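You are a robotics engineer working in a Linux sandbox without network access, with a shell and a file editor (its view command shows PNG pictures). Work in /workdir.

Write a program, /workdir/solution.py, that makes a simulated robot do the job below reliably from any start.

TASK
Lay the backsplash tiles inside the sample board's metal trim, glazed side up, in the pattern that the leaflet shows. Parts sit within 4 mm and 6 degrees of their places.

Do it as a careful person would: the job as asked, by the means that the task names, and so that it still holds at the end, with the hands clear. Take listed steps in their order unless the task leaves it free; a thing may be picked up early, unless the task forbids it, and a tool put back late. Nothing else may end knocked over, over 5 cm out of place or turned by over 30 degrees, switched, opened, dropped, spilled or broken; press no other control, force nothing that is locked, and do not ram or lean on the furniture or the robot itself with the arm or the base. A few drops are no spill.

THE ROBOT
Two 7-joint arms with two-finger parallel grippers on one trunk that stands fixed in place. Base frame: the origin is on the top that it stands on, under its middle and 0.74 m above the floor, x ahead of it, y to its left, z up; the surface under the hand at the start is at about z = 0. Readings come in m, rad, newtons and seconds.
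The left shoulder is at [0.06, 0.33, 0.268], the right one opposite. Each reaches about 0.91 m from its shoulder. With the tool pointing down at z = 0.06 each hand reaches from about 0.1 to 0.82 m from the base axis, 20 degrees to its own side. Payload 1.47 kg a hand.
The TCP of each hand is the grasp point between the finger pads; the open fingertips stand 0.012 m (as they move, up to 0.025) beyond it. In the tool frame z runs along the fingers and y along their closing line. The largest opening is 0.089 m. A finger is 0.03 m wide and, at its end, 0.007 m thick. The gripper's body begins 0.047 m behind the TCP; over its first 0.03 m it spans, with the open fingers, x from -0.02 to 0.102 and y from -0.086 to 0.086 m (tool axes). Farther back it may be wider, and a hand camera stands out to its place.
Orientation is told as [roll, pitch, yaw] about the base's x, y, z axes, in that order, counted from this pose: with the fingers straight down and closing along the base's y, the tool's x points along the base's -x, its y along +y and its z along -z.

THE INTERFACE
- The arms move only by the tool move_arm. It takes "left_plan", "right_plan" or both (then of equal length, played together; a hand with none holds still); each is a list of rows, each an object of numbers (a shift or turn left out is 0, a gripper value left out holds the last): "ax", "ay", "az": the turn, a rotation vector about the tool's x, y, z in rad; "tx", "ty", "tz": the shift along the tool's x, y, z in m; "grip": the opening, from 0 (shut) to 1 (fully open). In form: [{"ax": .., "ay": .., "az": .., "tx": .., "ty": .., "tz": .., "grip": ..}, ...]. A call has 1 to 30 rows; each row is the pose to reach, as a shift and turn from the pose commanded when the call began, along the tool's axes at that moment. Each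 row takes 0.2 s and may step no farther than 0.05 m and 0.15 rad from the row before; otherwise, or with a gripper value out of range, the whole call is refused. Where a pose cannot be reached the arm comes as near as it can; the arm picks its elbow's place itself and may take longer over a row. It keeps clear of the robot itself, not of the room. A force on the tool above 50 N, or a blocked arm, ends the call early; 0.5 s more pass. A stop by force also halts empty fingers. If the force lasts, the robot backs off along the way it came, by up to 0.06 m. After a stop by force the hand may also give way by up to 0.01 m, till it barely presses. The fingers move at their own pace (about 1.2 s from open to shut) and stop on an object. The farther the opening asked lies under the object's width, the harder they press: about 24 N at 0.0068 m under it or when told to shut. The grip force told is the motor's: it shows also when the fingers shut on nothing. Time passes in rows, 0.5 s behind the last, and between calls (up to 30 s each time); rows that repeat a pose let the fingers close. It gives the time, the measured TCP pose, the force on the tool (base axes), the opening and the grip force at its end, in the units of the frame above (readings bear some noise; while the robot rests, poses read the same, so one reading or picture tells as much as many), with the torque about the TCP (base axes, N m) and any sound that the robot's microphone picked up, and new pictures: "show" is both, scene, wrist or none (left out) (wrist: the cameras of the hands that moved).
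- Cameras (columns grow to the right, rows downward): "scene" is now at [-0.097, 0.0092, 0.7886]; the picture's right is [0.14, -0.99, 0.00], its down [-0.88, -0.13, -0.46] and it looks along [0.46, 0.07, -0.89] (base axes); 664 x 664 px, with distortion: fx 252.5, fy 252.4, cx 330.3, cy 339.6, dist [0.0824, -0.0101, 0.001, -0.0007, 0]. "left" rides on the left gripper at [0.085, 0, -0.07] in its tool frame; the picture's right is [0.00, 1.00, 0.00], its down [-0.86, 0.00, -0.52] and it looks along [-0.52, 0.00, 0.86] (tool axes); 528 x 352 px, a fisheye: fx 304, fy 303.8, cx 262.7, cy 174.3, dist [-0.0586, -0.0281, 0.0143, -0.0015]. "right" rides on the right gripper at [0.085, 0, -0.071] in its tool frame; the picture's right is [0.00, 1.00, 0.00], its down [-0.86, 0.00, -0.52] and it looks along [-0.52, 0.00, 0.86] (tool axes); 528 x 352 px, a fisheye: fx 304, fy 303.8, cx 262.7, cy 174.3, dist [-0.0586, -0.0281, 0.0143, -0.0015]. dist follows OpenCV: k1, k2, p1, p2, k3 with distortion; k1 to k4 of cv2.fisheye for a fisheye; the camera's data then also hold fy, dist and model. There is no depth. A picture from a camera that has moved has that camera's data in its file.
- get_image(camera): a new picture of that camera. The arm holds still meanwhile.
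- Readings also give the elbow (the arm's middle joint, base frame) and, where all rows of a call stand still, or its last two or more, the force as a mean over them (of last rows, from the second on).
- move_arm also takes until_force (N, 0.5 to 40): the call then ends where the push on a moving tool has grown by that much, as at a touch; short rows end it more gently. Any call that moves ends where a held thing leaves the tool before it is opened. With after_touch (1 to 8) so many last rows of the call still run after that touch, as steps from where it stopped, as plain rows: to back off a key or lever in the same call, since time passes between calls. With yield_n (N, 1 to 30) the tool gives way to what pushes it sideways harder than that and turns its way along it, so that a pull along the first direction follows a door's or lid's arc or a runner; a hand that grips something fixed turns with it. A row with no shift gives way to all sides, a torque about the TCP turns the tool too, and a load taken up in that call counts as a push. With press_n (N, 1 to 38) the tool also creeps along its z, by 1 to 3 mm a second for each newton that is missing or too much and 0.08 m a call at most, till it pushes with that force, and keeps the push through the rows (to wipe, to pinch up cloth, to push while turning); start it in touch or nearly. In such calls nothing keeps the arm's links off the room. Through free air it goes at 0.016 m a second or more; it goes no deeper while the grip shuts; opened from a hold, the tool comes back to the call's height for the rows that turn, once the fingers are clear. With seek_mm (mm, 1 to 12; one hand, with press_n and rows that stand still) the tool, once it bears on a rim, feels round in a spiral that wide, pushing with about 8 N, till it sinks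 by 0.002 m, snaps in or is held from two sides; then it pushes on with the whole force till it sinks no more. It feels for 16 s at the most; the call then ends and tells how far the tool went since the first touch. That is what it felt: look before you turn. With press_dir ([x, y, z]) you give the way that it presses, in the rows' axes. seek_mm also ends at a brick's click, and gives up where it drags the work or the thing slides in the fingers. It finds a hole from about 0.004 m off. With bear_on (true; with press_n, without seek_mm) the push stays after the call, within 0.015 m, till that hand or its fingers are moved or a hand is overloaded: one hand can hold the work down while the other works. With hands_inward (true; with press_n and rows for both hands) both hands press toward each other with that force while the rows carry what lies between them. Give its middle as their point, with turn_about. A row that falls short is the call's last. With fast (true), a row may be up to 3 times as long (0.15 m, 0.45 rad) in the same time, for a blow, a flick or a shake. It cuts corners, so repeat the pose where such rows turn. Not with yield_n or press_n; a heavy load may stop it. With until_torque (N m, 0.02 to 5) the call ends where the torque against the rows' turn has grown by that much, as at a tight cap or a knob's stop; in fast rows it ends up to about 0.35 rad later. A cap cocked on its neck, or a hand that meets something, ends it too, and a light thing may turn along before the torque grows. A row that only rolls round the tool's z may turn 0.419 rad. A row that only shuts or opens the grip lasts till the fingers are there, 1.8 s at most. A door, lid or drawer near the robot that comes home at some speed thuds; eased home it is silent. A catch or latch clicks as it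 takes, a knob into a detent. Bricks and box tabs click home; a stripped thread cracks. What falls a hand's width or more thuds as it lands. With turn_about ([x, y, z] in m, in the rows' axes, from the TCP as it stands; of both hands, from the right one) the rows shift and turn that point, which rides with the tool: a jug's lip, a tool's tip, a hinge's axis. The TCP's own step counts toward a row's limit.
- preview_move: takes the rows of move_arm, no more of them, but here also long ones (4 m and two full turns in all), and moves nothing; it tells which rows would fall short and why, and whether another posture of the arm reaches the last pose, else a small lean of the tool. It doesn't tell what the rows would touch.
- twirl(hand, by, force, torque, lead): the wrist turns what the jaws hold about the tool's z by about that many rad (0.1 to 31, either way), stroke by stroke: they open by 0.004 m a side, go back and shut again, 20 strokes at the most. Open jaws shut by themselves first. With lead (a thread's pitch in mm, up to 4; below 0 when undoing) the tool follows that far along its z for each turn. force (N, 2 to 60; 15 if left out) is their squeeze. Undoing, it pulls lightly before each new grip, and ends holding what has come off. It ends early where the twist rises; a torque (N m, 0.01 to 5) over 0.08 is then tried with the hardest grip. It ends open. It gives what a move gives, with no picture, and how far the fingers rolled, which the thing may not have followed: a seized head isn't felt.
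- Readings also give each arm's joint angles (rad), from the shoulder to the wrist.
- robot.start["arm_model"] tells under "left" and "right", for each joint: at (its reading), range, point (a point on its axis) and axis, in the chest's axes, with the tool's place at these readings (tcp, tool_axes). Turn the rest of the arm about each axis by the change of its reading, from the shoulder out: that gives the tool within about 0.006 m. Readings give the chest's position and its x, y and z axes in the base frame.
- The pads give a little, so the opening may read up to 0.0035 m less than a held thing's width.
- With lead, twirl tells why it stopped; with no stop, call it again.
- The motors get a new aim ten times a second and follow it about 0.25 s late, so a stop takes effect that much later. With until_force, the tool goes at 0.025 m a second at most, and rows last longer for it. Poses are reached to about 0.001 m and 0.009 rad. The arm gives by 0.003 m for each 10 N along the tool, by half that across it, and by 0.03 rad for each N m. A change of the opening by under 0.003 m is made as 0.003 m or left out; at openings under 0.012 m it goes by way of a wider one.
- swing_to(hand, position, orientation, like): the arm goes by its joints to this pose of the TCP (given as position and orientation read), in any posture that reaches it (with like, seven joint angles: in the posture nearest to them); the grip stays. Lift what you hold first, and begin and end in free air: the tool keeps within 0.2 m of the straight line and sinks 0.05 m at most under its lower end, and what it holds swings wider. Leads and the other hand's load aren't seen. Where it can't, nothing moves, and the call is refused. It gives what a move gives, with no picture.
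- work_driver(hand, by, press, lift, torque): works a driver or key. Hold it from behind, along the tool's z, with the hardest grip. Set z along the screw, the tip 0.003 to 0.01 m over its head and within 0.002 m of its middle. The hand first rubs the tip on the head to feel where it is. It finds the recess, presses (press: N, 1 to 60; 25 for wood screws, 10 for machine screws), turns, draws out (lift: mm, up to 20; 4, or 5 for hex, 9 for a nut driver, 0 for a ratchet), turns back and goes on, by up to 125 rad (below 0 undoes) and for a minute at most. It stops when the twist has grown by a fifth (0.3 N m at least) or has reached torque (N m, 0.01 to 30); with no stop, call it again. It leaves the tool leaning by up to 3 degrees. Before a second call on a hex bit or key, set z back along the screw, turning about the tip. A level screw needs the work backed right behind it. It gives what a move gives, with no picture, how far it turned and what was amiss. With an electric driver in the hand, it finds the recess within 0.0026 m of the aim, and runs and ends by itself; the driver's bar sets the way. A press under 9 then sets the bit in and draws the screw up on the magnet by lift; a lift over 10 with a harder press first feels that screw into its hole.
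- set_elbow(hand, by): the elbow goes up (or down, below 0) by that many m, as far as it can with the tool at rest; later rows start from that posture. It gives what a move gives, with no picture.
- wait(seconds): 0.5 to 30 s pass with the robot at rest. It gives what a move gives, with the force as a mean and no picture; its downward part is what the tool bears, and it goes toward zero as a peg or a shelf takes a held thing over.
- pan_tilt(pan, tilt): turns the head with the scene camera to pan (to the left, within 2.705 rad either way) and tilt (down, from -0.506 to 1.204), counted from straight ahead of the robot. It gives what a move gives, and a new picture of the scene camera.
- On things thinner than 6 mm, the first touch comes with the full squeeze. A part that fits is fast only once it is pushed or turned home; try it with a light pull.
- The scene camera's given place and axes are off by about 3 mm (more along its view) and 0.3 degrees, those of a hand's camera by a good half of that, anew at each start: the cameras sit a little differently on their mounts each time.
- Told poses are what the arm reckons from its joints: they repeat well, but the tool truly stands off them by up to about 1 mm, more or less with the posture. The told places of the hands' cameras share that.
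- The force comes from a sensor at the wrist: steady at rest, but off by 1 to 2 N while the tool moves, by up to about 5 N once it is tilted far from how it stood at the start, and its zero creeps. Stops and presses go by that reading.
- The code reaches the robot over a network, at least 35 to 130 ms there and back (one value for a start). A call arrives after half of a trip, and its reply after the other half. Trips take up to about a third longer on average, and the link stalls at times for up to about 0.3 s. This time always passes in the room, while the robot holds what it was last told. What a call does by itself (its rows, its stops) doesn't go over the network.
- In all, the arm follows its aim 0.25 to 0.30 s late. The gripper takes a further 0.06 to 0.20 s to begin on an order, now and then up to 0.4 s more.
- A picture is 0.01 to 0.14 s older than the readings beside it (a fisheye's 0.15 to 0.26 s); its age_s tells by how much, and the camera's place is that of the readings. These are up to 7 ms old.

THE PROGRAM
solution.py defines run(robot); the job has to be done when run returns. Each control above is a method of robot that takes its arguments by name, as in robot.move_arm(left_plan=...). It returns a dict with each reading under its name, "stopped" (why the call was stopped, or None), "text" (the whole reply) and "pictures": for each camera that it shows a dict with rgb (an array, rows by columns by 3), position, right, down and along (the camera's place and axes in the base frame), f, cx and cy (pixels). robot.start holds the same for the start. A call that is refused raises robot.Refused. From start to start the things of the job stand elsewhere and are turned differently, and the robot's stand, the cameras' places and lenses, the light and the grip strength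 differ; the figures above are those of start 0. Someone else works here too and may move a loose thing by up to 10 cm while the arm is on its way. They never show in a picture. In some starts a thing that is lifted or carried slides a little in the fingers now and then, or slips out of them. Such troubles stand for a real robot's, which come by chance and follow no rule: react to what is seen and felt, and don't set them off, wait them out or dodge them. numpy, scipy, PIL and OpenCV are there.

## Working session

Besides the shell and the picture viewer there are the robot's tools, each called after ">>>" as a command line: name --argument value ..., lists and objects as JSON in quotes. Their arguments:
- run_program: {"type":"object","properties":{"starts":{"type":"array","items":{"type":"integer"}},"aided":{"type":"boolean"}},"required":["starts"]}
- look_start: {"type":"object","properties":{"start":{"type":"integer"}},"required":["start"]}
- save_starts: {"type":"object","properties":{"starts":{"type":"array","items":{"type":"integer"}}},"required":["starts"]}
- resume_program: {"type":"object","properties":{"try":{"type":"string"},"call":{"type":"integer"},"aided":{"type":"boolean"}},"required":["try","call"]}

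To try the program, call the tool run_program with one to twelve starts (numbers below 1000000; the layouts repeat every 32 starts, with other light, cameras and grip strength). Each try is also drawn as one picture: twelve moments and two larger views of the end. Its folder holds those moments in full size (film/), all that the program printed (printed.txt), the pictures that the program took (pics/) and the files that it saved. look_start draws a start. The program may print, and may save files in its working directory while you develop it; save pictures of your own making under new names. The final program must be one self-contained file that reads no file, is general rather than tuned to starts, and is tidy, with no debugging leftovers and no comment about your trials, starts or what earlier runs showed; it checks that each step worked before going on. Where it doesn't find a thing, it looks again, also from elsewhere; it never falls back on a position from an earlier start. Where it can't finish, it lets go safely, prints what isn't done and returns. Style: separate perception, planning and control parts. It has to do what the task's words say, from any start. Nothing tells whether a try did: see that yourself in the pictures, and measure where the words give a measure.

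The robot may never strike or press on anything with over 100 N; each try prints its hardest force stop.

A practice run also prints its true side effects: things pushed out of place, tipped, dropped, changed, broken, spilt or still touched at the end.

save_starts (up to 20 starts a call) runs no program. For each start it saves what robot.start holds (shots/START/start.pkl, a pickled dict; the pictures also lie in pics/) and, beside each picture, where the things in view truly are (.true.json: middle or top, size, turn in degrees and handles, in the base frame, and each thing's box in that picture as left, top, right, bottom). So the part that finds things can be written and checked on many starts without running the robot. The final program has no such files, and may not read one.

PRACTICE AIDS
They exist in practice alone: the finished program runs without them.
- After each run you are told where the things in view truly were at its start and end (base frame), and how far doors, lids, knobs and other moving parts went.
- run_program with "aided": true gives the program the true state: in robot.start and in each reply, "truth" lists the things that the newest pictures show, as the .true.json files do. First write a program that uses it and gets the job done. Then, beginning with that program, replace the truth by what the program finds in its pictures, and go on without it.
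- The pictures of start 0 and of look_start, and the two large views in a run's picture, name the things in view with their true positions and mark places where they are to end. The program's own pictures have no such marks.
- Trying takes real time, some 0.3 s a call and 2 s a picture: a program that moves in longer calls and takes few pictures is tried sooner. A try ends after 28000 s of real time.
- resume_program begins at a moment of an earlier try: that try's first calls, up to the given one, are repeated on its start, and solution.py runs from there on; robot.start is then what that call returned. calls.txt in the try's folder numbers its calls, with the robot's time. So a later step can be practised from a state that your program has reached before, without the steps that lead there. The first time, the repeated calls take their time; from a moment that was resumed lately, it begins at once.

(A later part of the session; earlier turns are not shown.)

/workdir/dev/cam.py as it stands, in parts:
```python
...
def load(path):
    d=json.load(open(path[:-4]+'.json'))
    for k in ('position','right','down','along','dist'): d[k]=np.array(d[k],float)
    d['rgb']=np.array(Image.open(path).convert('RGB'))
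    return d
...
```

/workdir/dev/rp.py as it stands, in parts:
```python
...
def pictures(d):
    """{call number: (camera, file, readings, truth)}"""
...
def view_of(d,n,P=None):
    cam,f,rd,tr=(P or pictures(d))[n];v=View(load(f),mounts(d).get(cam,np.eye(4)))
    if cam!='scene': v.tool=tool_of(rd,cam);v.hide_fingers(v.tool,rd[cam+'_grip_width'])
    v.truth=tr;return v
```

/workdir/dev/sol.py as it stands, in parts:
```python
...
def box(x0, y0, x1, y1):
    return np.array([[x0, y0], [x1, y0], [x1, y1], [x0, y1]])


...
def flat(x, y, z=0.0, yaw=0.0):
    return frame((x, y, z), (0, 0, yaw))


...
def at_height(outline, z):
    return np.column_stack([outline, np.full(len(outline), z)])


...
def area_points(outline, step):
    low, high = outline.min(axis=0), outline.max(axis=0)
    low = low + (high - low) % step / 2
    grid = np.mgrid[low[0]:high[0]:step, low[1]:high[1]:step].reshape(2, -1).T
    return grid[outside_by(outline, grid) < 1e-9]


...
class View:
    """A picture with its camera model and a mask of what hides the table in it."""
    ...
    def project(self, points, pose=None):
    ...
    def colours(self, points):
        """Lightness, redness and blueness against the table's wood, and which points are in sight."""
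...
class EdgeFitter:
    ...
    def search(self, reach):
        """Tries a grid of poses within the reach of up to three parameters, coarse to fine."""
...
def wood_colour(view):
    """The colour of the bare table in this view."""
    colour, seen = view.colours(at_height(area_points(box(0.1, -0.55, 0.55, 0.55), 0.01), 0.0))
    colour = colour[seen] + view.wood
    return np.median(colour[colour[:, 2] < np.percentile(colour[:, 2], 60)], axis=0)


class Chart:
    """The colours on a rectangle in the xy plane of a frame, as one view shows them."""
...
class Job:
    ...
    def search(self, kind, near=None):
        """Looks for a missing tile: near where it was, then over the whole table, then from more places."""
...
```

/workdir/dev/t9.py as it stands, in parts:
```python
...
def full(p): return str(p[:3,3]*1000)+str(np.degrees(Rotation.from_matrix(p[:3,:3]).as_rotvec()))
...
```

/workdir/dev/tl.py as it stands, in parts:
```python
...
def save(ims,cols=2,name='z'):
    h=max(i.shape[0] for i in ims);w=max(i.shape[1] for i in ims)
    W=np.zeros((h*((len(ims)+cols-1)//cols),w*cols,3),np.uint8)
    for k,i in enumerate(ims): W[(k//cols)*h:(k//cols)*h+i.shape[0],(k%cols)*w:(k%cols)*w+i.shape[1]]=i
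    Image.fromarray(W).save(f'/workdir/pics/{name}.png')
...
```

View /workdir/pics/z.png

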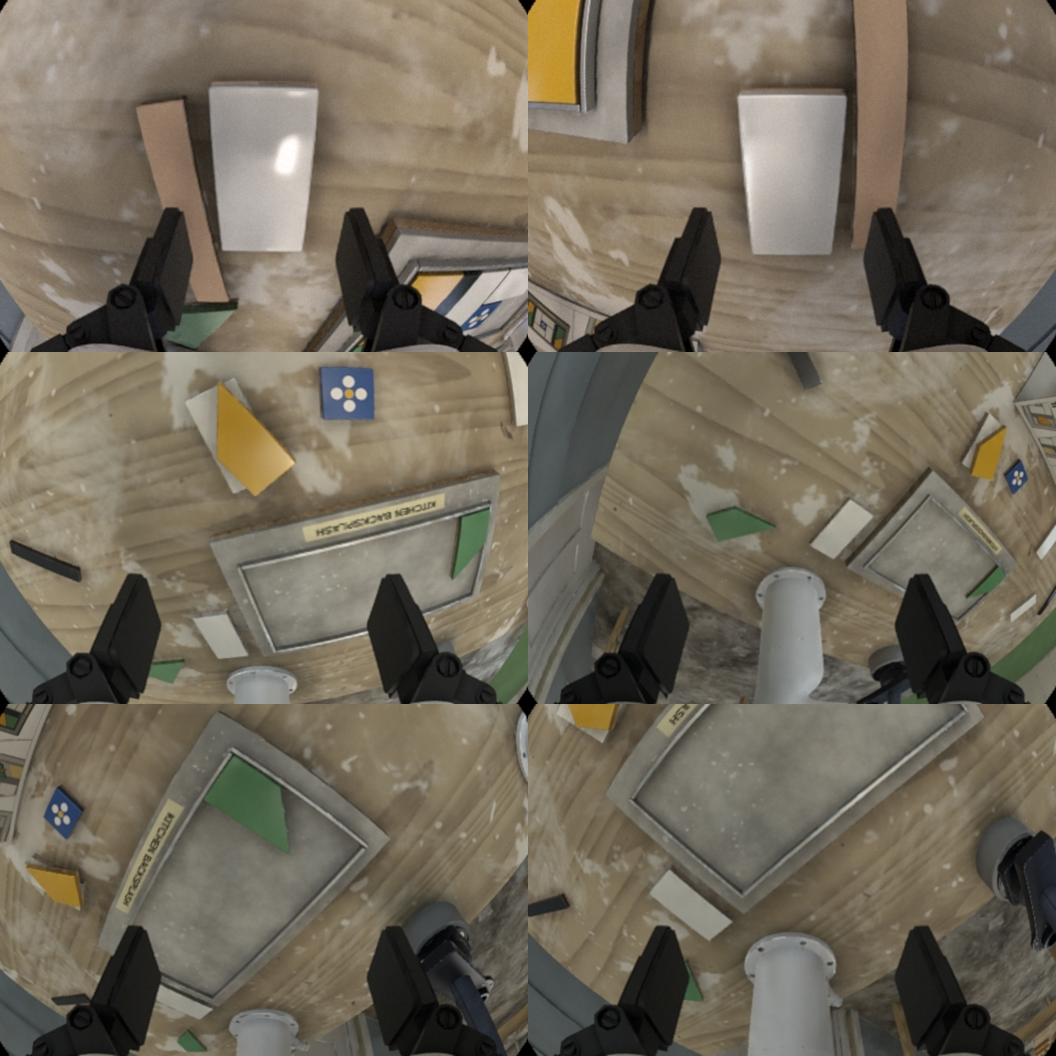

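```bash
cd /workdir && sed -n 105,135p keep/r15/12/trace.txt | cut -c1-330; sed -n 172,200p keep/r15/12/trace.txt | cut -c1-250; grep -c "held thing left" keep/r1[135]/*/trace.txt; grep -h "held thing left" keep/r1[135]/*/trace.txt | sed 's/the held thing.*measured one//' | cut -c1-200
```

```text
   refit_held . yellow (253.2 134.9 37.2 | 85.57 t0.2) -> (253.3 134.7 37.0 | 85.43 t0.2)
   refit_board  -> (218.3 12.4 0.0 | -94.54 t0.0)
   settle 2 [ 0.7 -1.1  0.2][-0.   0.2  0. ] -> [ 0.1 -0.2 -0.3][ 0.  -0.3  0. ]
   #97 stop: stopped in row 6 (left hand): the force on the tool changed by as much as was asked; the commanded pose now lies on the row's line, as far along as the tool got [0.272, 0.1331, 0.0564] F [-0.1, 0.4, 0.9] T [0.01, 0.02, 0.01] w 0.0 []
   #99 picture left t 154.4
   refit_board  -> (218.7 13.1 0.0 | -94.61 t0.0)
   neighbour 0 -0.7,-2.2,0.0 -> 0.2,-0.3,-0.1
   laid 1 -0.6,0.5,-0.0 -> 0.3,0.3,0.1
fill 2
 carry left Carry left liner(344.6 361.1 12.0 | 75.48 t0.0)q0.94 hold(0.0 0.0 20.7 | -90.00 t0.0) o0.038 c0.00 to(225.7 100.3 32.0 | 85.39 t0.0) slot 2
  pick left liner(344.6 361.1 12.0 | 75.48 t0.0)q0.94 [(0.0 0.0 20.7 | -90.00 t0.0), 0.038, 0.0]
   #102 picture left t 160.7
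   update liner (344.6 361.1 12.0 | 75.48 t0.0) -> liner(347.6 363.0 12.0 | 75.26 t0.0)q0.87 on board 
   settle 0 [-0.1 -0.1 -0.4][ 0.1  0.2 -0. ] -> [-0.1 -0.1 -0.4][ 0.1  0.2 -0. ]
  -> (0.1 0.0 21.2 | -90.00 t0.0)
  #106 stop: stopped in row 7 (left hand): the held thing left the tool; the commanded pose is now the measured one [0.3047, 0.2708, 0.0801] F [0.3, -0.3, -0.7] T [0.01, 0.05, 0.0] w 0.0 []
  lose liner(347.6 363.0 12.0 | 75.26 t0.0)q0.94 [0.305  0.2708 0.0589]
   search liner [0.305  0.2708 0.0589]
    peek [0.305  0.2708 0.0589] 0.2
     #110 picture left t 170.6
    -> .
    choose_tiles  -> []
    #112 picture scene t 173.4
    #113 picture left t 173.4
    #114 picture right t 173.4
    choose_tiles  -> []
    peek [0.3 0. ] 0.22
     #117 picture left t 179.0
    -> .
    choose_tiles  -> []
    peek [0.2 0.2] 0.22
    peek [ 0.6 -0.5] 0.22
     #156 picture right t 231.2
    -> .
    choose_tiles  -> [liner(200.0 -164.2 12.0 | 84.82 t0.0)q0.57]
   -> True
 carry right Carry right liner(343.1 -456.9 12.0 | 83.75 t0.0)q0.91 hold(0.0 0.0 20.7 | -90.00 t0.0) o0.038 c0.00 to(225.7 100.3 32.0 | -94.61 t0.0) slot 2
  pick right liner(343.1 -456.9 12.0 | 83.75 t0.0)q0.91 [(0.0 0.0 20.7 | -90.00 t0.0), 0.038, 0.0]
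   #159 picture right t 234.5
   update liner (343.1 -456.9 12.0 | 83.75 t0.0) -> liner(341.4 -458.9 12.0 | 83.64 t0.0)q0.61 on board 
   settle 1 [ 0.9  0.3 -0.5][-0.2 -0.1 -0.3] -> [-0.1  0.4  0.7][ 0.3 -0.1  0.3]
  -> (0.1 0.0 20.0 | -90.00 t0.0)
  insert right liner(341.4 -458.9 12.0 | 83.64 t0.0)q0.91 (0.1 0.0 20.0 | -90.00 t0.0) 2
   #165 picture right t 246.8
   refit_held . liner (224.2 100.8 57.8 | -94.53 t0.3) -> (224.5 100.5 57.7 | -94.45 t0.3)
   refit_board  -> (218.5 11.9 0.0 | -94.53 t0.0)
   entry [2.7 0. ] after []
   settle 2 [-0.2 -1.  -0.2][ 0.3 -0.3 -0.1] -> [-0.3 -0.  -0.1][-0.2  0.2 -0.1]
  -> [(-0.2 -0.3 20.1 | -90.07 t0.0), True]
  seat right liner(341.4 -458.9 12.0 | 83.64 t0.0)q0.91 (-0.2 -0.3 20.1 | -90.07 t0.0) 2
   #170 picture right t 251.9
   refit_held . liner (224.8 96.6 38.6 | -94.40 t0.4) -> (226.8 96.6 38.0 | -94.44 t0.4)
   refit_board  -> (219.1 11.9 0.0 | -94.60 t0.0)
   settle 3 [-1.  -3.3 -0.2][ 0.3  0.3 -0.2] -> [-0.6  0.1 -0.1][0.2 0.  0. ]
   #177 stop: stopped in row 7 (right hand): the force on the tool changed by as much as was asked; the commanded pose now lies on the row's line, as far along as the tool got [0.2251, 0.1006, 0.0561] F [-0.4, 0.0, 0.7] T [-0.03, -0.03, 0.01] w 0.0 [
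   #179 picture right t 262.3
   refit_board  -> (219.0 11.5 0.0 | -94.51 t0.0)
   neighbour 0 -0.1,-0.9,-0.1 -> -0.6,-0.6,-0.0
   neighbour 1 0.1,0.4,0.1 -> -0.6,-0.1,0.0
   laid 2 -1.1,0.6,-0.0 -> -1.1,0.6,-0.3
keep/r11/0/trace.txt:0
keep/r11/2/trace.txt:0
keep/r11/3/trace.txt:0
keep/r13/0/trace.txt:0
keep/r13/1/trace.txt:0
keep/r13/11/trace.txt:0
keep/r13/13/trace.txt:3
keep/r13/3/trace.txt:0
keep/r13/6/trace.txt:0
keep/r15/1/trace.txt:0
keep/r15/10/trace.txt:1
keep/r15/11/trace.txt:0
keep/r15/12/trace.txt:3
keep/r15/14/trace.txt:2
keep/r15/15/trace.txt:0
keep/r15/2/trace.txt:0
keep/r15/4/trace.txt:5
keep/r15/5/trace.txt:0
keep/r15/6/trace.txt:1
keep/r15/7/trace.txt:0
keep/r15/8/trace.txt:0
  #178 stop: stopped in row 10 (right hand):  [0.3459, -0.1104, 0.0775] F [0.2, -0.1, -0.2] T [0.01, 0.04, -0.01] w 0.0348 []
  #237 stop: stopped in row 17 (right hand):  [0.4028, -0.0134, 0.0776] F [-0.5, 0.7, 0.1] T [-0.1, -0.05, 0.0] w 0.0363 []
  #393 stop: stopped in row 14 (right hand):  [0.4227, -0.1522, 0.0772] F [0.0, 0.0, -0.6] T [0.0, 0.02, 0.0] w 0.0155 []
  #307 stop: stopped in row 11 (right hand):  [0.2099, -0.0328, 0.0782] F [0.2, -0.2, -0.4] T [0.04, 0.04, 0.0] w 0.0181 []
  #50 stop: stopped in row 17 (right hand):  [0.2031, 0.1377, 0.0779] F [-0.3, 0.6, -0.5] T [-0.07, -0.03, -0.01] w 0.0284 []
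  #106 stop: stopped in row 7 (left hand):  [0.3047, 0.2708, 0.0801] F [0.3, -0.3, -0.7] T [0.01, 0.05, 0.0] w 0.0 []
  #214 stop: stopped in row 3 (right hand):  [0.4006, -0.153, 0.0776] F [-1.0, 0.9, 0.1] T [-0.14, -0.12, 0.0] w 0.0381 []
  #130 stop: stopped in row 4 (right hand):  [0.4077, -0.145, 0.077] F [0.1, 0.4, -0.3] T [-0.07, 0.01, 0.02] w 0.0253 []
  #280 stop: stopped in row 6 (left hand):  [0.4397, 0.2759, 0.0789] F [0.4, 0.5, 0.0] T [-0.07, 0.05, 0.0] w 0.0165 []
  #61 stop: stopped in row 5 (right hand):  [0.4981, -0.3074, 0.0772] F [0.4, 0.1, -0.2] T [0.0, 0.05, 0.01] w 0.02 []
  #74 stop: stopped in row 4 (right hand):  [0.4902, -0.3139, 0.0782] F [-0.2, 0.5, -0.2] T [-0.06, -0.03, 0.0] w 0.0329 []
  #107 stop: stopped in row 17 (right hand):  [0.4308, -0.1621, 0.0797] F [0.1, 0.1, -0.2] T [0.0, 0.01, 0.02] w 0.0 []
   #190 stop: stopped in row 1 (left hand):  [0.3623, 0.2825, 0.0363] F [-1.4, 0.4, 2.9] T [0.0, 0.06, 0.02] w 0.0 []
  #352 stop: stopped in row 1 (left hand):  [0.496, 0.4913, 0.0447] F [-0.4, 0.2, 0.3] T [-0.03, -0.07, 0.02] w 0.0252 []
  #66 stop: stopped in row 11 (left hand):  [0.4381, 0.2196, 0.0792] F [0.1, 0.8, -0.4] T [-0.12, 0.02, -0.01] w 0.0252 []
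```

```bash
cd /workdir && cat dev/p2a_core.py; cat keep/r15/12/printed.txt
```

```text
# ----------------------------------------------------------------------------
# Perception: pictures and edge fitting
# ----------------------------------------------------------------------------


SHEET = frame(turn=(np.pi / 2 - LEAFLET_LEAN, 0, 0))


class View:
    """A picture with its camera model and a mask of what hides the table in it."""

    def __init__(self, picture, mount=np.eye(4)):
        self.rgb = np.asarray(picture["rgb"], np.float32)
        axes = np.column_stack([picture[name] for name in ("right", "down", "along")])
        self.told = frame(picture["position"], Rotation.from_matrix(axes).as_matrix())
        self.pose = self.told @ mount
        self.focal = np.array([picture["f"], picture.get("fy", picture["f"])])
        self.centre = np.array([picture["cx"], picture["cy"]])
        self.dist = np.asarray(picture.get("dist", np.zeros(5)), float)
        self.fisheye = picture.get("model") == "fisheye"
        red, green, blue = cv2.split(self.rgb)
        self.channels = [(red + green + blue) / 3, 0.9 * (red - green), 0.9 * (blue - green)]
        self.hidden = np.zeros(self.rgb.shape[:2], np.uint8)
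        if self.fisheye:
            rows, columns = np.indices(self.hidden.shape)
            self.hidden[np.hypot(columns - self.centre[0], rows - self.centre[1]) > 292] = 1
        self.wood = np.zeros(3)

    @property
    def origin(self):
        return self.pose[:3, 3]

    def at_level(self, point, z):
        """Where the line of sight to a point meets a height."""
        ray = point - self.origin
        return self.origin + ray * (z - self.origin[2]) / ray[2]

    def project(self, points, pose=None):
        x, y, z = np.moveaxis(apply(inverse(self.pose if pose is None else pose), points), -1, 0)
        k = self.dist
        if self.fisheye:
            radius = np.hypot(x, y) + 1e-12
            angle = np.minimum(np.arctan2(radius, z), 1.5)
            a2 = angle * angle
            gain = angle * (1 + a2 * (k[0] + a2 * (k[1] + a2 * (k[2] + a2 * k[3])))) / radius
            u, v = x * gain, y * gain
        else:
            z = np.maximum(z, np.hypot(x, y) / 2.2 + 1e-9)
            x, y = x / z, y / z
            r2 = x * x + y * y
            gain = 1 + r2 * (k[0] + r2 * (k[1] + r2 * k[4]))
            u = x * gain + 2 * k[2] * x * y + k[3] * (r2 + 2 * x * x)
            v = y * gain + k[2] * (r2 + 2 * y * y) + 2 * k[3] * x * y
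        return np.stack([u, v], axis=-1) * self.focal + self.centre

    def cover(self, mask, corners, grow=0):
        """Marks the convex body with these corners in a mask."""
        corners = np.asarray(corners)
        between = np.concatenate([corners[:, None] * t + corners[None] * (1 - t) for t in (0.25, 0.5, 1.0)])
        pixels = self.project(between.reshape(-1, 3)).round().astype(np.int32)
        hull = cv2.convexHull(pixels)
        cv2.fillConvexPoly(mask, hull, 1)
        if grow:
            cv2.polylines(mask, [hull], True, 1, 2 * grow)

    def hide_fingers(self, tool, opening):
        tip, half = tip_reach(opening), opening / 2
        for sign in (-1, 1):
            levels = ((tip, 0.0, 0.008), (tip - 0.06, 0.0, 0.024))
            finger = [(x, sign * (half + y), z) for z, *ys in levels for y in ys for x in (-0.016, 0.016)]
            levels = ((tip - 0.04, half, half + 0.022), (-0.06, min(half, 0.02), half + 0.06))
            link = [(x, sign * y, z) for z, *ys in levels for y in ys for x in (-0.016, 0.018)]
            self.cover(self.hidden, apply(tool, finger), 3)
            self.cover(self.hidden, apply(tool, link), 3)
        self.hidden[-12:] = 1

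    def hide_leaflet(self, leaflet):
        for x in np.linspace(-0.5, 0.5, 7)[:-1] * LEAFLET_WIDTH:
            for y in np.linspace(0, 1, 5)[:-1] * LEAFLET_LENGTH:
                patch = apply(leaflet @ SHEET, at_height(box(x, y, x + LEAFLET_WIDTH / 6, y + LEAFLET_LENGTH / 4), 0))
                if ((patch - self.origin) @ self.pose[:3, 2] > 0.01).all():
                    self.cover(self.hidden, patch)

    def hide_arm(self, bones):
        ball = 0.055 * np.vstack([np.eye(3), -np.eye(3), np.mgrid[-1:2:2, -1:2:2, -1:2:2].reshape(3, -1).T / 3 ** 0.5])
        for a, b in zip(bones, bones[1:]):
            for point in np.linspace(a, b, int(np.linalg.norm(b - a) / 0.04) + 1):
                if (point - self.origin) @ self.pose[:3, 2] > 0.15:
                    self.cover(self.hidden, point + ball)

    def sees(self, pixels, mask=None, border=3):
        mask = self.hidden if mask is None else mask
        height, width = mask.shape
        column, row = np.moveaxis(np.round(pixels).astype(int), -1, 0)
        inside = (column >= border) & (column < width - border) & (row >= border) & (row < height - border)
        return inside & (mask[row.clip(0, height - 1), column.clip(0, width - 1)] == 0)

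    def colours(self, points):
        """Lightness, redness and blueness against the table's wood, and which points are in sight."""
        pixels = self.project(points)
        where = pixels.reshape(-1, pixels.shape[-2], 2).astype(np.float32)
        rgb = cv2.remap(cv2.GaussianBlur(self.rgb, (0, 0), 0.7), where, None, cv2.INTER_LINEAR)
        red, green, blue = np.moveaxis(np.log(rgb + 4).reshape(*pixels.shape[:-1], 3), -1, 0)
        colour = np.stack([(red + green + blue) / 3, red - green, blue - green], axis=-1)
        return (colour - self.wood).astype(np.float32), self.sees(pixels)


# A straight edge of a model. "inward" points across it into the face that it bounds, "facing" is
# the normal of a wall that must be in sight, "brighter" is +1 or -1 where the face's shade is known.
Edge = namedtuple("Edge", "start end inward facing brighter weight")
Fit = namedtuple("Fit", "pose mount support quality spread")


def outline_edges(outline, z, brighter=0, weight=1.0, hole=False):
    return [Edge(np.append(a, z), np.append(b, z), np.append(n if hole else -n, 0), None, brighter, weight)
            for a, b, n in zip(*sides(outline))]


def wall_edges(outline, z, weight, hole=False):
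    return [Edge(np.append(a, z), np.append(b, z), np.array([0, 0, 1.0]), np.append(-n if hole else n, 0),
                 -1 if hole else 0, weight) for a, b, n in zip(*sides(outline))]


def face_edges(kind, brighter, pose=np.eye(4)):
    return outline_edges(footprint(pose, inset(KINDS[kind].outline, EASED_BY[0])), pose[2, 3] - EASED_BY[1], brighter)


def tile_edges(kind):
    outline = KINDS[kind].outline
    walls = wall_edges(outline, -GLAZE_DEPTH, 0.5) + wall_edges(outline, -THICKNESS, 0.3)
    return face_edges(kind, {"white": 1, "liner": -1}.get(kind, 0)) + walls


BOARD_EDGES = (outline_edges(TRIM_INSIDE, TRIM_SHOULDER, 1, hole=True)
               + outline_edges(TRIM_OUTSIDE, TRIM_SHOULDER, 1, 0.6)
               + outline_edges(PLATE, PLATE_TOP - 0.0005) + outline_edges(LABEL, PLATE_TOP + 0.0006)
               + wall_edges(TRIM_INSIDE, PLATE_TOP, 0.3, hole=True))
BOARD_EDGES[14] = BOARD_EDGES[14]._replace(facing=np.array([0, -0.87, 0.5]))
LEAFLET_EDGES = [edge._replace(start=apply(SHEET, edge.start), end=apply(SHEET, edge.end),
                               inward=apply(SHEET, edge.inward))
                 for edge in outline_edges(box(-LEAFLET_WIDTH / 2, 0, LEAFLET_WIDTH / 2, LEAFLET_LENGTH), 0.0, 1)]


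class EdgeSamples:
    """Points along a model's edges in one view, each with the picture's steps across it."""

    STEP = 0.5

    def __init__(self, view, camera, mask, edges, pose, window):
        self.view = view
        eye = apply(inverse(pose), camera[:3, 3])
        rows = []
        for number, edge in edges:
            if edge.facing is not None and (eye - edge.start) @ edge.facing < 0.002:
                continue
            length = np.linalg.norm(edge.end - edge.start)
            spacing = 7 * np.linalg.norm(eye - (edge.start + edge.end) / 2) / view.focal[0]
            count = int(np.clip(length / spacing, 3, 40))
            along = (edge.end - edge.start) / length
            rows += [(*(edge.start + along * s), *along, *edge.inward, number, edge.brighter, edge.weight)
                     for s in (np.arange(count) + 1.0) * length / (count + 1)]
        rows = np.array(rows).reshape(-1, 12)
        self.tried = rows[:, 9].astype(int)
        pixels, ahead, inside = (view.project(apply(pose, rows[:, :3] + 1e-4 * d), camera)
                                 for d in (0.0, rows[:, 3:6], rows[:, 6:9]))
        tangent = (ahead - pixels) / (np.linalg.norm(ahead - pixels, axis=1, keepdims=True) + 1e-12)
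        normal = tangent[:, ::-1] * [1, -1]
        normal *= np.where(((inside - pixels) * normal).sum(axis=1, keepdims=True) < 0, -1, 1)
        keep = view.sees(pixels, mask, border=4)
        rows, tangent = rows[keep], tangent[keep]
        self.points, self.pixels, self.normal = rows[:, :3], pixels[keep], normal[keep]
        self.edge, self.weight = rows[:, 9].astype(int), rows[:, 11]
        self.offsets, self.strengths = self._steps(tangent, rows[:, 10], window)

    def _steps(self, tangent, brighter, window):
        across = np.arange(-window - 3, window + 3.01, self.STEP)
        grid = (self.pixels[:, None, None] + across[None, :, None, None] * self.normal[:, None, None]
                + np.arange(-3, 3.1)[None, None, :, None] * tangent[:, None, None])
        profiles = np.array([map_coordinates(channel, [grid[..., 1], grid[..., 0]], order=1, mode="nearest")
                             for channel in self.view.channels]).mean(axis=-1)
        slopes = gaussian_filter1d(profiles, 0.6 / self.STEP, axis=-1, order=1) / self.STEP
        size = np.sqrt((slopes ** 2).sum(axis=0))
        before, peak, after = size[:, :-2], size[:, 1:-1], size[:, 2:]
        offsets = across[1:-1] + self.STEP * 0.5 * (before - after) / np.minimum(before - 2 * peak + after, -1e-6)
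        contrast = peak / (profiles[0][:, 1:-1] + 30)
        contrast *= np.where(slopes[0][:, 1:-1] * brighter[:, None] < -0.5 * peak, 0.3, 1.0)
        strengths = contrast ** 2 / (contrast ** 2 + 0.028 ** 2) * (1 + contrast.clip(0, 0.2)) / 1.2
        strengths *= (peak > before) & (peak >= after)
        best = np.argsort(-strengths, axis=1)[:, :int(3 + window / 2)]
        return np.take_along_axis(offsets, best, 1), np.take_along_axis(strengths, best, 1)

    def shifts(self, pose, camera):
        """How far the points move across their edges, in pixels, under other poses."""
        return ((self.view.project(apply(pose, self.points), camera) - self.pixels) * self.normal).sum(axis=1)

    def match(self, shifts, width):
        """For shifted points: how well each meets a step, and how far off that step is."""
        misses = self.offsets - shifts[:, None]
        scores = self.strengths * np.exp(-0.5 * (misses / width) ** 2)
        best = scores.argmax(axis=1)[:, None]
        return np.take_along_axis(scores, best, 1)[:, 0], np.take_along_axis(misses, best, 1)[:, 0]


class EdgeFitter:
    """Fits a model's pose, and on request the camera's mount, to the edges in some views.

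    The twelve parameters are a shift and a turn of the model, then of the camera, each in its own
    frame. "sigma" tells how well each is known beforehand; 0 keeps it fixed.
    """

    def __init__(self, views, edges, pose, sigma, blockers=()):
        self.edges, self.start, self.parts = [], pose, []
        self.sigma = np.pad(np.asarray(sigma, float), (0, 12 - len(sigma)))
        self.values = np.zeros(12)
        self.add(views, edges, blockers)

    def add(self, views, edges, blockers):
        """Adds edges to the model. They aren't looked for behind the blockers, which are given by their corners."""
        for view in views:
            mask = view.hidden.copy()
            for corners in blockers:
                view.cover(mask, corners, 2)
            self.parts.append((view, mask, list(enumerate(edges, len(self.edges)))))
        self.edges += edges
        return self

    def _poses(self, values):
        return self.start @ frame(values[:3], values[3:6]), frame(values[6:9], values[9:])

    def _sample(self, window):
        pose, mount = self._poses(self.values)
        return [EdgeSamples(view, view.pose @ mount, mask, edges, pose, window) for view, mask, edges in self.parts]

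    def _shifts(self, samples, values):
        pose, mount = self._poses(values)
        return [s.shifts(pose, s.view.pose @ mount) for s in samples]

    def _jacobian(self, samples, free):
        here = np.concatenate(self._shifts(samples, self.values))
        return np.column_stack([(np.concatenate(self._shifts(samples, self.values + 1e-5 * np.eye(12)[i])) - here)
                                / 1e-5 for i in free])

    def search(self, reach):
        """Tries a grid of poses within the reach of up to three parameters, coarse to fine."""
        free = np.flatnonzero(reach)
        reach = np.asarray(reach, float)[free]
        for _ in range(4):
            samples = self._sample(1)
            if sum(len(s.points) for s in samples) < 6:
                break
            jacobian = self._jacobian(samples, free)
            travel = np.percentile(np.abs(jacobian), 85, axis=0) * reach
            counts = np.ceil(travel / 0.9).clip(1, 8).astype(int)
            width = max(0.9, float((travel / counts).max()) * 0.8)
            window = int(min(40, np.abs(jacobian * reach).sum(axis=1).max() + 2))
            samples = self._sample(window)
            bins = np.arange(-window, window + 0.01, 0.5)
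            table = np.vstack([(s.strengths[:, None] * np.exp(-0.5 * (
                (s.offsets[:, None] - bins[None, :, None]) / width) ** 2)).max(axis=2) * s.weight[:, None]
                for s in samples]).astype(np.float32)
            grid = np.stack(np.meshgrid(*[np.linspace(-r, r, 2 * n + 1) for r, n in zip(reach, counts)]), -1)
            grid = grid.reshape(-1, len(free))
            index = np.rint((grid @ jacobian.T + window) * 2).astype(int).clip(0, len(bins) - 1)
            scores = table[np.arange(len(table)), index].sum(axis=1)
            scores *= 1 - 0.02 * ((grid / reach) ** 2).sum(axis=1)
            self.values[free] += grid[scores.argmax()]
            if width <= 1.0:
                break
            reach = reach / counts * 1.5
        return self

    def refine(self, widths=(1.5, 1.0, 0.7)):
        """Robust least squares on the nearest steps."""
        free = np.flatnonzero(self.sigma)
        prior = np.diag(self.sigma[free] ** -2)
        information = prior
        for width in widths:
            samples = self._sample(int(2 * width) + 2)
            jacobian = self._jacobian(samples, free)
            for _ in range(4):
                matches = [s.match(d, width) for s, d in zip(samples, self._shifts(samples, self.values))]
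                scores, misses = np.concatenate(matches, axis=1)
                weights = scores * np.concatenate([s.weight for s in samples]) / 0.8 ** 2
                information = jacobian.T @ (jacobian * weights[:, None]) + prior
                self.values[free] += np.linalg.solve(
                    information, jacobian.T @ (weights * misses) - prior @ self.values[free])
        return self._result(samples, free, information)

    def _result(self, samples, free, information):
        scores = np.concatenate([s.match(d, 1.0)[0] for s, d in zip(samples, self._shifts(samples, self.values))])
        edge = np.concatenate([s.edge for s in samples])
        weight = np.concatenate([s.weight for s in samples])
        seen = np.bincount(edge, minlength=len(self.edges))
        support = np.bincount(edge, scores, len(self.edges)) / np.maximum(seen, 1)
        tried = np.bincount(np.concatenate([s.tried for s in samples]), minlength=len(self.edges))
        support[seen < np.maximum(2, 0.15 * tried)] = np.nan
        main = weight >= 0.6
        spread = np.zeros(12)
        spread[free] = np.sqrt(np.diag(np.linalg.inv(information)))
        quality = float(scores[main].mean()) if main.sum() >= 6 else 0.0
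        return Fit(*self._poses(self.values), support, quality, spread)


Not done: the white tile of step 8 couldn't be laid. Tiles not laid: 8 (white), 9 (liner), 10 (yellow), 11 (green).
{'carry': 20, 'drag': 1, 'set_down': 0, 'lose': 3, 'check_board': 0, 'feels_laid': 0} blocked 0 stops 24
```

```bash
cd /workdir && python3 - <<'E'
import re,glob,json
import numpy as np
for f in sorted(glob.glob('keep/r1[135]/*/trace.txt')):
    L=open(f).read().splitlines()
    try: log=json.load(open(f.replace('trace.txt','log.json')))
    except: continue
    kind=None
    for i,l in enumerate(L):
        s=l.strip()
        if s.startswith('carry'): kind=s.split()[4].split('(')[0]; hold=re.search(r'hold\((.*?)\|',s)[1]
        if 'held thing left' in s:
            n=int(s[1:].split()[0]); c=log[n-1]
            t0=[x['reply']['time_s'] for x in log[max(0,n-4):n] if 'time_s' in x.get('reply',{})]
            found=next((x.strip() for x in L[i:i+60] if 'choose_tiles' in x and '[]' not in x),'')
            print(f[5:-10],kind,hold,s.split('measured one')[1][:27],s.split(' w ')[1][:6],np.round(np.diff(t0),1),found[16:75])
        if s.startswith('refit_held'):
            m=re.findall(r'\(([-\d.]+) ([-\d.]+) ([-\d.]+) \| ([-\d.]+) t([\d.]+)\)',s)
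            if len(m)==1: print('    ',f[5:-10],kind,'held None');continue
            a,b=np.array(m,float)
            if np.linalg.norm((a-b)[:2])>2.5 or abs(a[2]-b[2])>1.5 or b[4]>2: print('    ',f[5:-10],kind,'slide',(b-a).round(1))
E
```

```text
     r11/0 white slide [ 0.4 -0.1 -1.7 -0.1  0.2]
     r13/13 liner slide [-0.1  0.3  1.6 -0.1  2. ]
r13/13 white 0.0 0.0 18.6   [0.3459, -0.1104, 0.0775]  0.0348 [1.9 1.4 2.7]  [white(347.2 -103.5 37.8 | 89.62 t15.9)q0.80]
r13/13 white 0.0 0.0 18.6   [0.4028, -0.0134, 0.0776]  0.0363 [1.9 1.4 3.7]  [white(429.9 -49.2 39.6 | 66.62 t8.1)q0.78]
     r13/13 liner slide [ 1.2  3.5 -1.7  0.4  2.8]
     r13/13 liner slide [-0.5 -6.1  4.  -0.2  5.9]
     r13/13 liner slide [-0.1  0.5  1.7 -0.1  0.3]
r13/13 green 0.0 -16.0 18.6   [0.4227, -0.1522, 0.0772]  0.0155 [1.7 1.4 3.3]  [green(401.4 -210.5 20.9 | 150.40 t18.2)q0.76]
     r13/13 green slide [ 0.2 -2.9  0.  -0.3  0. ]
     r13/3 green slide [-0.5  0.8  1.5  0.1  2. ]
     r13/3 flower slide [ 0.2  0.8 -2.9  0.   9.1]
     r13/6 liner slide [ 4.1  0.3 -1.3 -0.2  0.8]
     r13/6 liner slide [ 2.6  0.4  0.  -0.1  0. ]
     r13/6 liner slide [ 2.6 -0.6  0.   0.1  0. ]
     r13/6 white slide [ 2.6  0.2 -0.7  0.1  3.2]
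     r13/6 white slide [ 4.2  0.1  1.7 -0.1  3.1]
     r15/1 yellow slide [ 7.5 -0.2  1.5  0.3  1.4]
     r15/1 yellow slide [-4.2  0.2 -0.5 -0.2  0. ]
r15/10 green 0.0 -16.0 18.6   [0.2099, -0.0328, 0.0782]  0.0181 [1.7 1.3 2.6]  [green(202.4 -25.6 20.8 | -62.74 t12.7)q0.75]
r15/12 green 0.0 -1.0 18.6   [0.2031, 0.1377, 0.0779] F 0.0284 [2.1 1.2 3.8]  [green(213.7 98.5 32.0 | -84.09 t0.0)q0.76]
r15/12 liner 0.0 0.0 20.7   [0.3047, 0.2708, 0.0801] F 0.0 [] [1.5 1.2 2. ]  [liner(200.0 -164.2 12.0 | 84.82 t0.0)q0.57]
r15/12 white 0.0 0.0 18.6   [0.4006, -0.153, 0.0776] F 0.0381 [1.8 1.5 1. ]  [white(400.1 -153.8 12.0 | 163.40 t0.0)q0.95]
     r15/14 green slide [0.3 0.3 0.1 0.9 2.6]
     r15/14 yellow slide [-0.2  0.5 -4.2 -0.1  4.1]
r15/14 white 0.0 0.0 18.6   [0.4077, -0.145, 0.077] F  0.0253 [2.  1.4 1.3]  [white(416.7 -155.1 12.0 | 81.40 t0.0)q0.97]
r15/14 yellow 0.0 -16.0 18.6   [0.4397, 0.2759, 0.0789] F 0.0165 [2.  1.2 1.7]  [yellow(483.8 306.7 12.0 | -115.26 t0.0)q0.89]
     r15/14 green slide [-0.5 -0.9 -3.3  0.7  3.9]
     r15/2 flower slide [-0.1 -4.2  0.6 -0.1  6.4]
     r15/2 white slide [ 2.2  1.2 -0.3 -0.   0. ]
r15/4 yellow 0.0 -16.0 18.6   [0.4981, -0.3074, 0.0772]  0.02 [ [2.  1.4 1.4]  [yellow(484.8 -321.9 12.0 | 92.53 t0.0)q0.93]
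r15/4 yellow 0.0 -7.0 18.6   [0.4902, -0.3139, 0.0782]  0.0329 [2.  1.2 1.1]  [yellow(484.0 -321.0 12.0 | 94.18 t0.0)q0.92]
r15/4 liner 0.0 0.0 20.7   [0.4308, -0.1621, 0.0797]  0.0 [] [1.4 1.2 3.7]  [liner(433.4 -211.8 22.8 | 115.22 t14.3)q0.75]
r15/4 white 0.0 0.0 18.6   [0.3623, 0.2825, 0.0363] F 0.0 [] [0.8 0.8 2.2]  [white(334.0 331.7 12.0 | 64.87 t0.0)q0.94]
     r15/4 white slide [ 0.1 -2.  -0.7 -0.   2.4]
r15/4 yellow 0.0 -16.0 18.6   [0.496, 0.4913, 0.0447] F  0.0252 [2.  1.2 0.4]  [yellow(502.4 476.3 12.0 | -158.36 t0.0)q0.90]
     r15/5 green slide [-0.8  2.9 -0.1  0.3  0. ]
r15/6 yellow 0.0 -16.0 18.6   [0.4381, 0.2196, 0.0792] F 0.0252 [2.  1.2 2.6] 
     r15/6 flower slide [4.1 0.4 5.5 0.  5.5]
     r15/7 flower slide [ 0.5 -1.1  2.  -0.   4. ]
     r15/8 green slide [-1.2 -0.1 -3.1 -0.1  2.8]
     r15/8 green slide [-1.9 -2.2  0.6  0.4  0. ]
```

```bash
cd /workdir/dev && python3 - <<'E'
from rp import *
ims=[]
for s in range(16):
    f=glob.glob(f'../shots/{s}/pics/*scene.png')[0]
    v=View(load(f)); w=wood_colour(v)
    c,seen=v.colours(at_height(area_points(box(0.1,-0.55,0.55,0.55),0.005),0.0)); c=c[seen]-w
    k=(np.abs(c[:,1])<0.2)&(np.abs(c[:,2])<0.15)
    print(s,w,'red pct',np.percentile(c[k,1],[5,50,95,99]))
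    ims.append(cv2.resize(v.rgb.astype(np.uint8)[120:520,60:600],None,fx=.5,fy=.5,interpolation=cv2.INTER_AREA))
save(ims,4)
d='../keep/r15/12';P=pictures(d)
for n in (110,112,294,324):
    v=view_of(d,n,P); v.wood=wood_colour(view_of(d,113 if n!=112 else 112,P))
    pts=np.array([(x,y,0.012) for x in np.linspace(.27,.4,40) for y in np.linspace(.28,.34,20)])
    c,seen=v.colours(pts);c=c[seen];c=c[np.argsort(-c[:,1])[:60]];print(n,P[n][0],v.wood,np.median(c,0),c.std(0))
E
```

```text
0 [ 4.88  0.12 -0.2 ] red pct [-0.07 -0.01  0.02  0.03]
1 [ 4.85  0.09 -0.2 ] red pct [-0.07 -0.01  0.02  0.04]
2 [ 4.87  0.1  -0.18] red pct [-0.08 -0.01  0.02  0.03]
3 [ 4.78  0.12 -0.18] red pct [-0.07 -0.01  0.02  0.04]
4 [ 4.96  0.07 -0.15] red pct [-0.07 -0.01  0.02  0.04]
5 [ 4.83  0.13 -0.2 ] red pct [-0.08 -0.02  0.03  0.04]
6 [ 4.85  0.02 -0.12] red pct [-0.07 -0.02  0.03  0.05]
7 [ 4.84  0.11 -0.2 ] red pct [-0.07 -0.01  0.02  0.04]
8 [ 4.91  0.12 -0.22] red pct [-0.07 -0.01  0.02  0.03]
9 [ 4.87  0.11 -0.21] red pct [-0.07 -0.01  0.02  0.04]
10 [ 4.87  0.08 -0.2 ] red pct [-0.07 -0.01  0.02  0.04]
11 [ 4.88  0.1  -0.18] red pct [-0.07 -0.02  0.02  0.04]
12 [ 4.96  0.11 -0.16] red pct [-0.07 -0.01  0.03  0.04]
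13 [ 4.95  0.12 -0.19] red pct [-0.07 -0.01  0.02  0.04]
14 [ 4.86  0.12 -0.22] red pct [-0.07 -0.01  0.02  0.03]
15 [ 4.89  0.08 -0.19] red pct [-0.07 -0.01  0.02  0.03]
110 left [ 4.86  0.12 -0.17] [ 0.1   0.07 -0.02] [0.21 0.   0.01]
112 scene [ 5.02  0.11 -0.16] [ 0.14  0.08 -0.04] [0.24 0.   0.02]
294 left [ 4.86  0.12 -0.17] [-0.09  0.08 -0.  ] [0.19 0.   0.02]
324 left [ 4.86  0.12 -0.17] [-0.15  0.08 -0.01] [0.11 0.01 0.01]
```

View /workdir/pics/z.png

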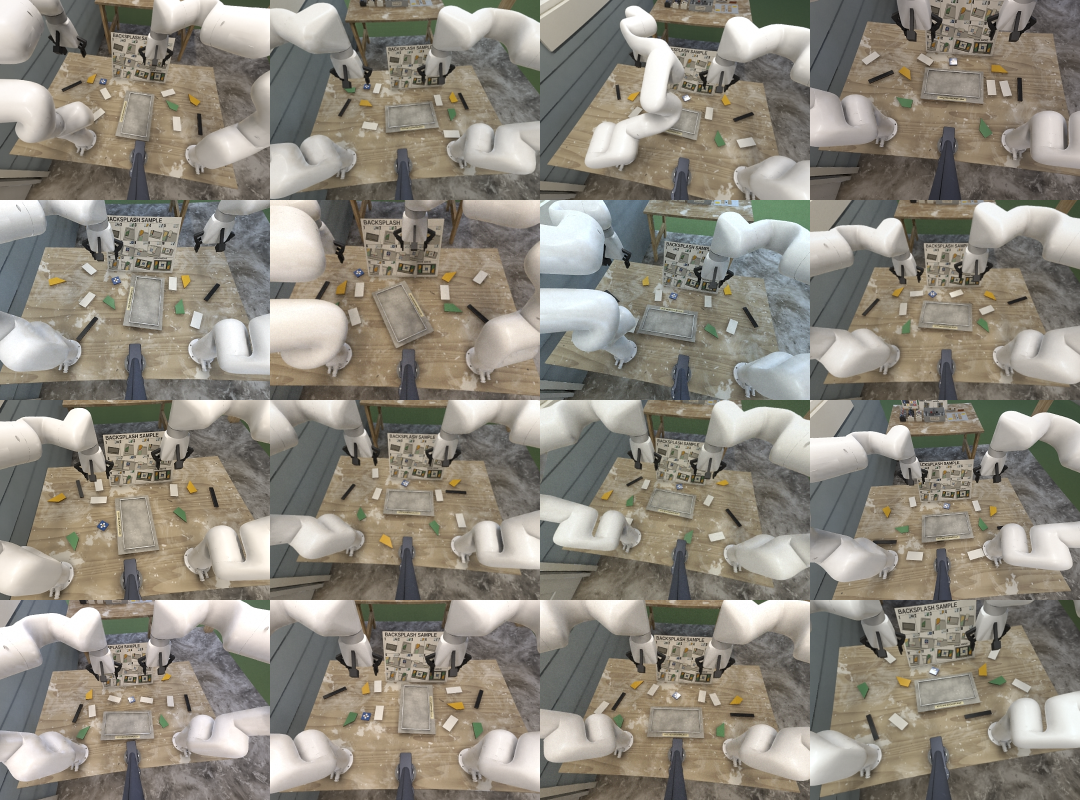

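```bash
cd /workdir/dev && python3 - <<'E'
from rp import *
d='../keep/r15/12';P=pictures(d)
ims=[]
for n in (110,112,113,294,324):
    v=view_of(d,n,P); v.wood=wood_colour(view_of(d,113 if n!=112 else 112,P))
    ch=Chart(v,flat(0,0,0.012),box(.2,.15,.5,.45),0.001)
    c=ch.colour; k=ch.seen&(c[...,1]>0.1)&(c[...,2]>-0.2)
    print(n,P[n][0],k.sum(),np.median(c[k],0),np.percentile(c[k],[10,90],axis=0).T.ravel(),ch.points[k].mean(0))
    ims.append(np.clip(np.dstack([c[...,1]*800,c[...,0]*150+100,c[...,2]*300+100])*ch.seen[...,None],0,255).astype(np.uint8))
save(ims,5)
E
```

```text
110 left 26 [-0.87  0.11 -0.12] [-0.93 -0.72  0.1   0.12 -0.15 -0.1 ] [0.31 0.18]
numpy/_core/fromnumeric.py:3860: RuntimeWarning: Mean of empty slice.
  return _methods._mean(a, axis=axis, dtype=dtype,
numpy/_core/_methods.py:136: RuntimeWarning: invalid value encountered in divide
  ret = um.true_divide(
Traceback (most recent call last):
  File "<stdin>", line 8, in <module>
IndexError: index -1 is out of bounds for axis 0 with size 0
```

View /workdir/pics/z.png

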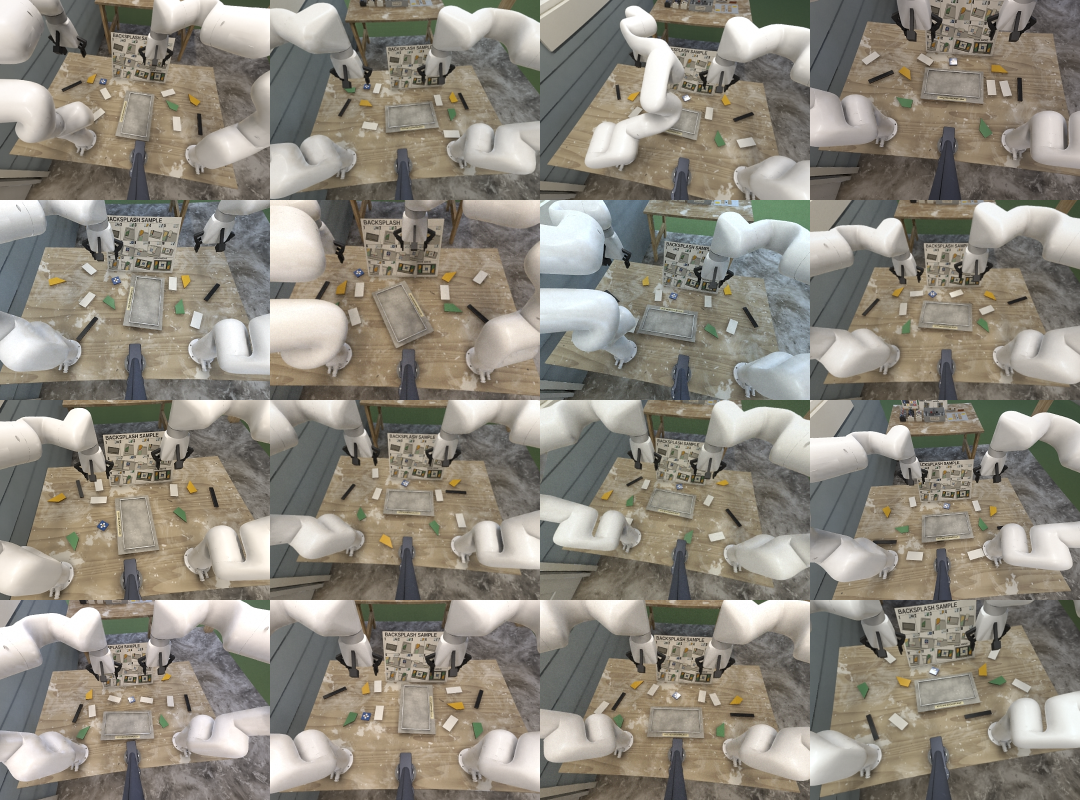

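```bash
cd /workdir/dev && python3 - <<'E'
from rp import *
d='../keep/r15/12';P=pictures(d)
ims=[]
for n in (110,112,113,294,324):
    v=view_of(d,n,P); v.wood=wood_colour(view_of(d,113 if n!=112 else 112,P))
    ch=Chart(v,flat(0,0,0.012),box(.25,.2,.46,.41),0.001)
    c=ch.colour; k=ch.seen&(c[...,1]>0.055)&(c[...,2]>-0.2)&(c[...,0]>-0.4)
    if k.any(): print(n,P[n][0],k.sum(),np.median(c[k],0),np.percentile(c[k],[10,90],axis=0).T.ravel(),ch.points[k].mean(0))
    ims.append(np.clip(np.dstack([c[...,1]*1500+60]*3)*ch.seen[...,None],0,255).astype(np.uint8))
    px=v.project(np.dstack([ch.points,np.full(ch.points.shape[:2],.012)])).astype(np.float32)
    ims.append(cv2.remap(v.rgb,px,None,cv2.INTER_LINEAR).astype(np.uint8))
save(ims[1::2]+ims[::2],5)
E
```

```text
110 left 3193 [ 0.13  0.06 -0.02] [ 0.07  0.21  0.06  0.07 -0.03 -0.01] [0.32 0.3 ]
112 scene 3935 [ 0.14  0.07 -0.03] [-0.18  0.18  0.06  0.08 -0.05 -0.01] [0.32 0.3 ]
113 left 3524 [ 0.2   0.07 -0.02] [-0.07  0.22  0.06  0.08 -0.03 -0.01] [0.32 0.31]
294 left 2514 [-0.04  0.07 -0.01] [-0.13  0.01  0.06  0.08 -0.02  0.01] [0.32 0.3 ]
324 left 2524 [-0.09  0.07 -0.01] [-0.18 -0.01  0.06  0.08 -0.02  0.  ] [0.31 0.3 ]
```

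View /workdir/pics/z.png

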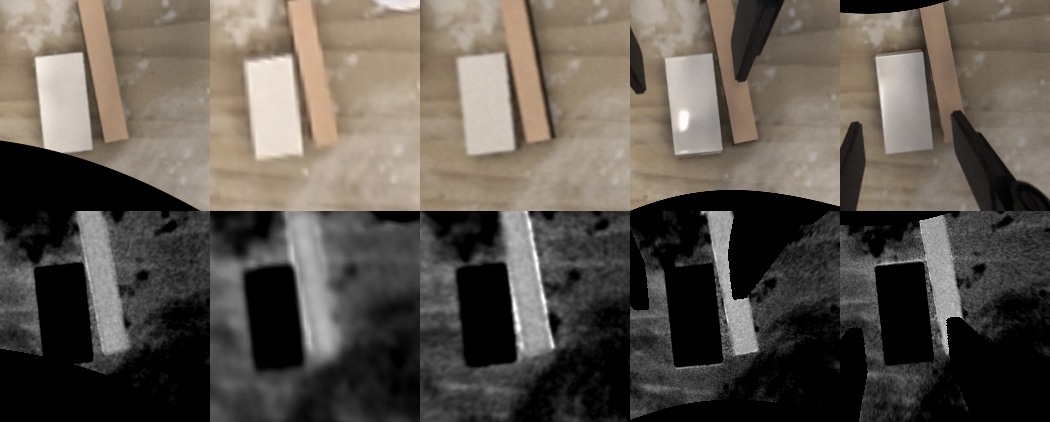

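```bash
cd /workdir && cat dev/ed.py && cp -r dev /tmp/dev_before_flip && mkdir -p keep/dev_r15 && cp dev/p[0-9]*.py keep/dev_r15/
grep -n "THICKNESS\|\.kind ==\|kind ==\|kind !=\|\.kind\]" dev/p[0-9]*.py | cut -c1-170 | wc -l; cat dev/build.sh
```

```text
def sub(f,a,b):
    s=open(f).read();assert s.count(a)==1,(f,a,s.count(a));open(f,'w').write(s.replace(a,b))
def between(f,a,z,b):
    s=open(f).read();assert s.count(a)==1,(f,a,s.count(a));i=s.index(a);j=s.index(z,i) if z else len(s);open(f,'w').write(s[:i]+b+s[j:])
51
#!/bin/bash
# build.sh: sol.py only; build.sh dev: solution.py with the dev log; build.sh go: final solution.py
cd /workdir/dev; cat p[0-9]*.py > sol.py
[ "$1" = "go" ] && cp sol.py ../solution.py
[ "$1" = "dev" ] && cat sol.py x_log.py $2 > ../solution.py
python3 -m pyflakes sol.py 2>/dev/null; python3 -c "import sol"
```

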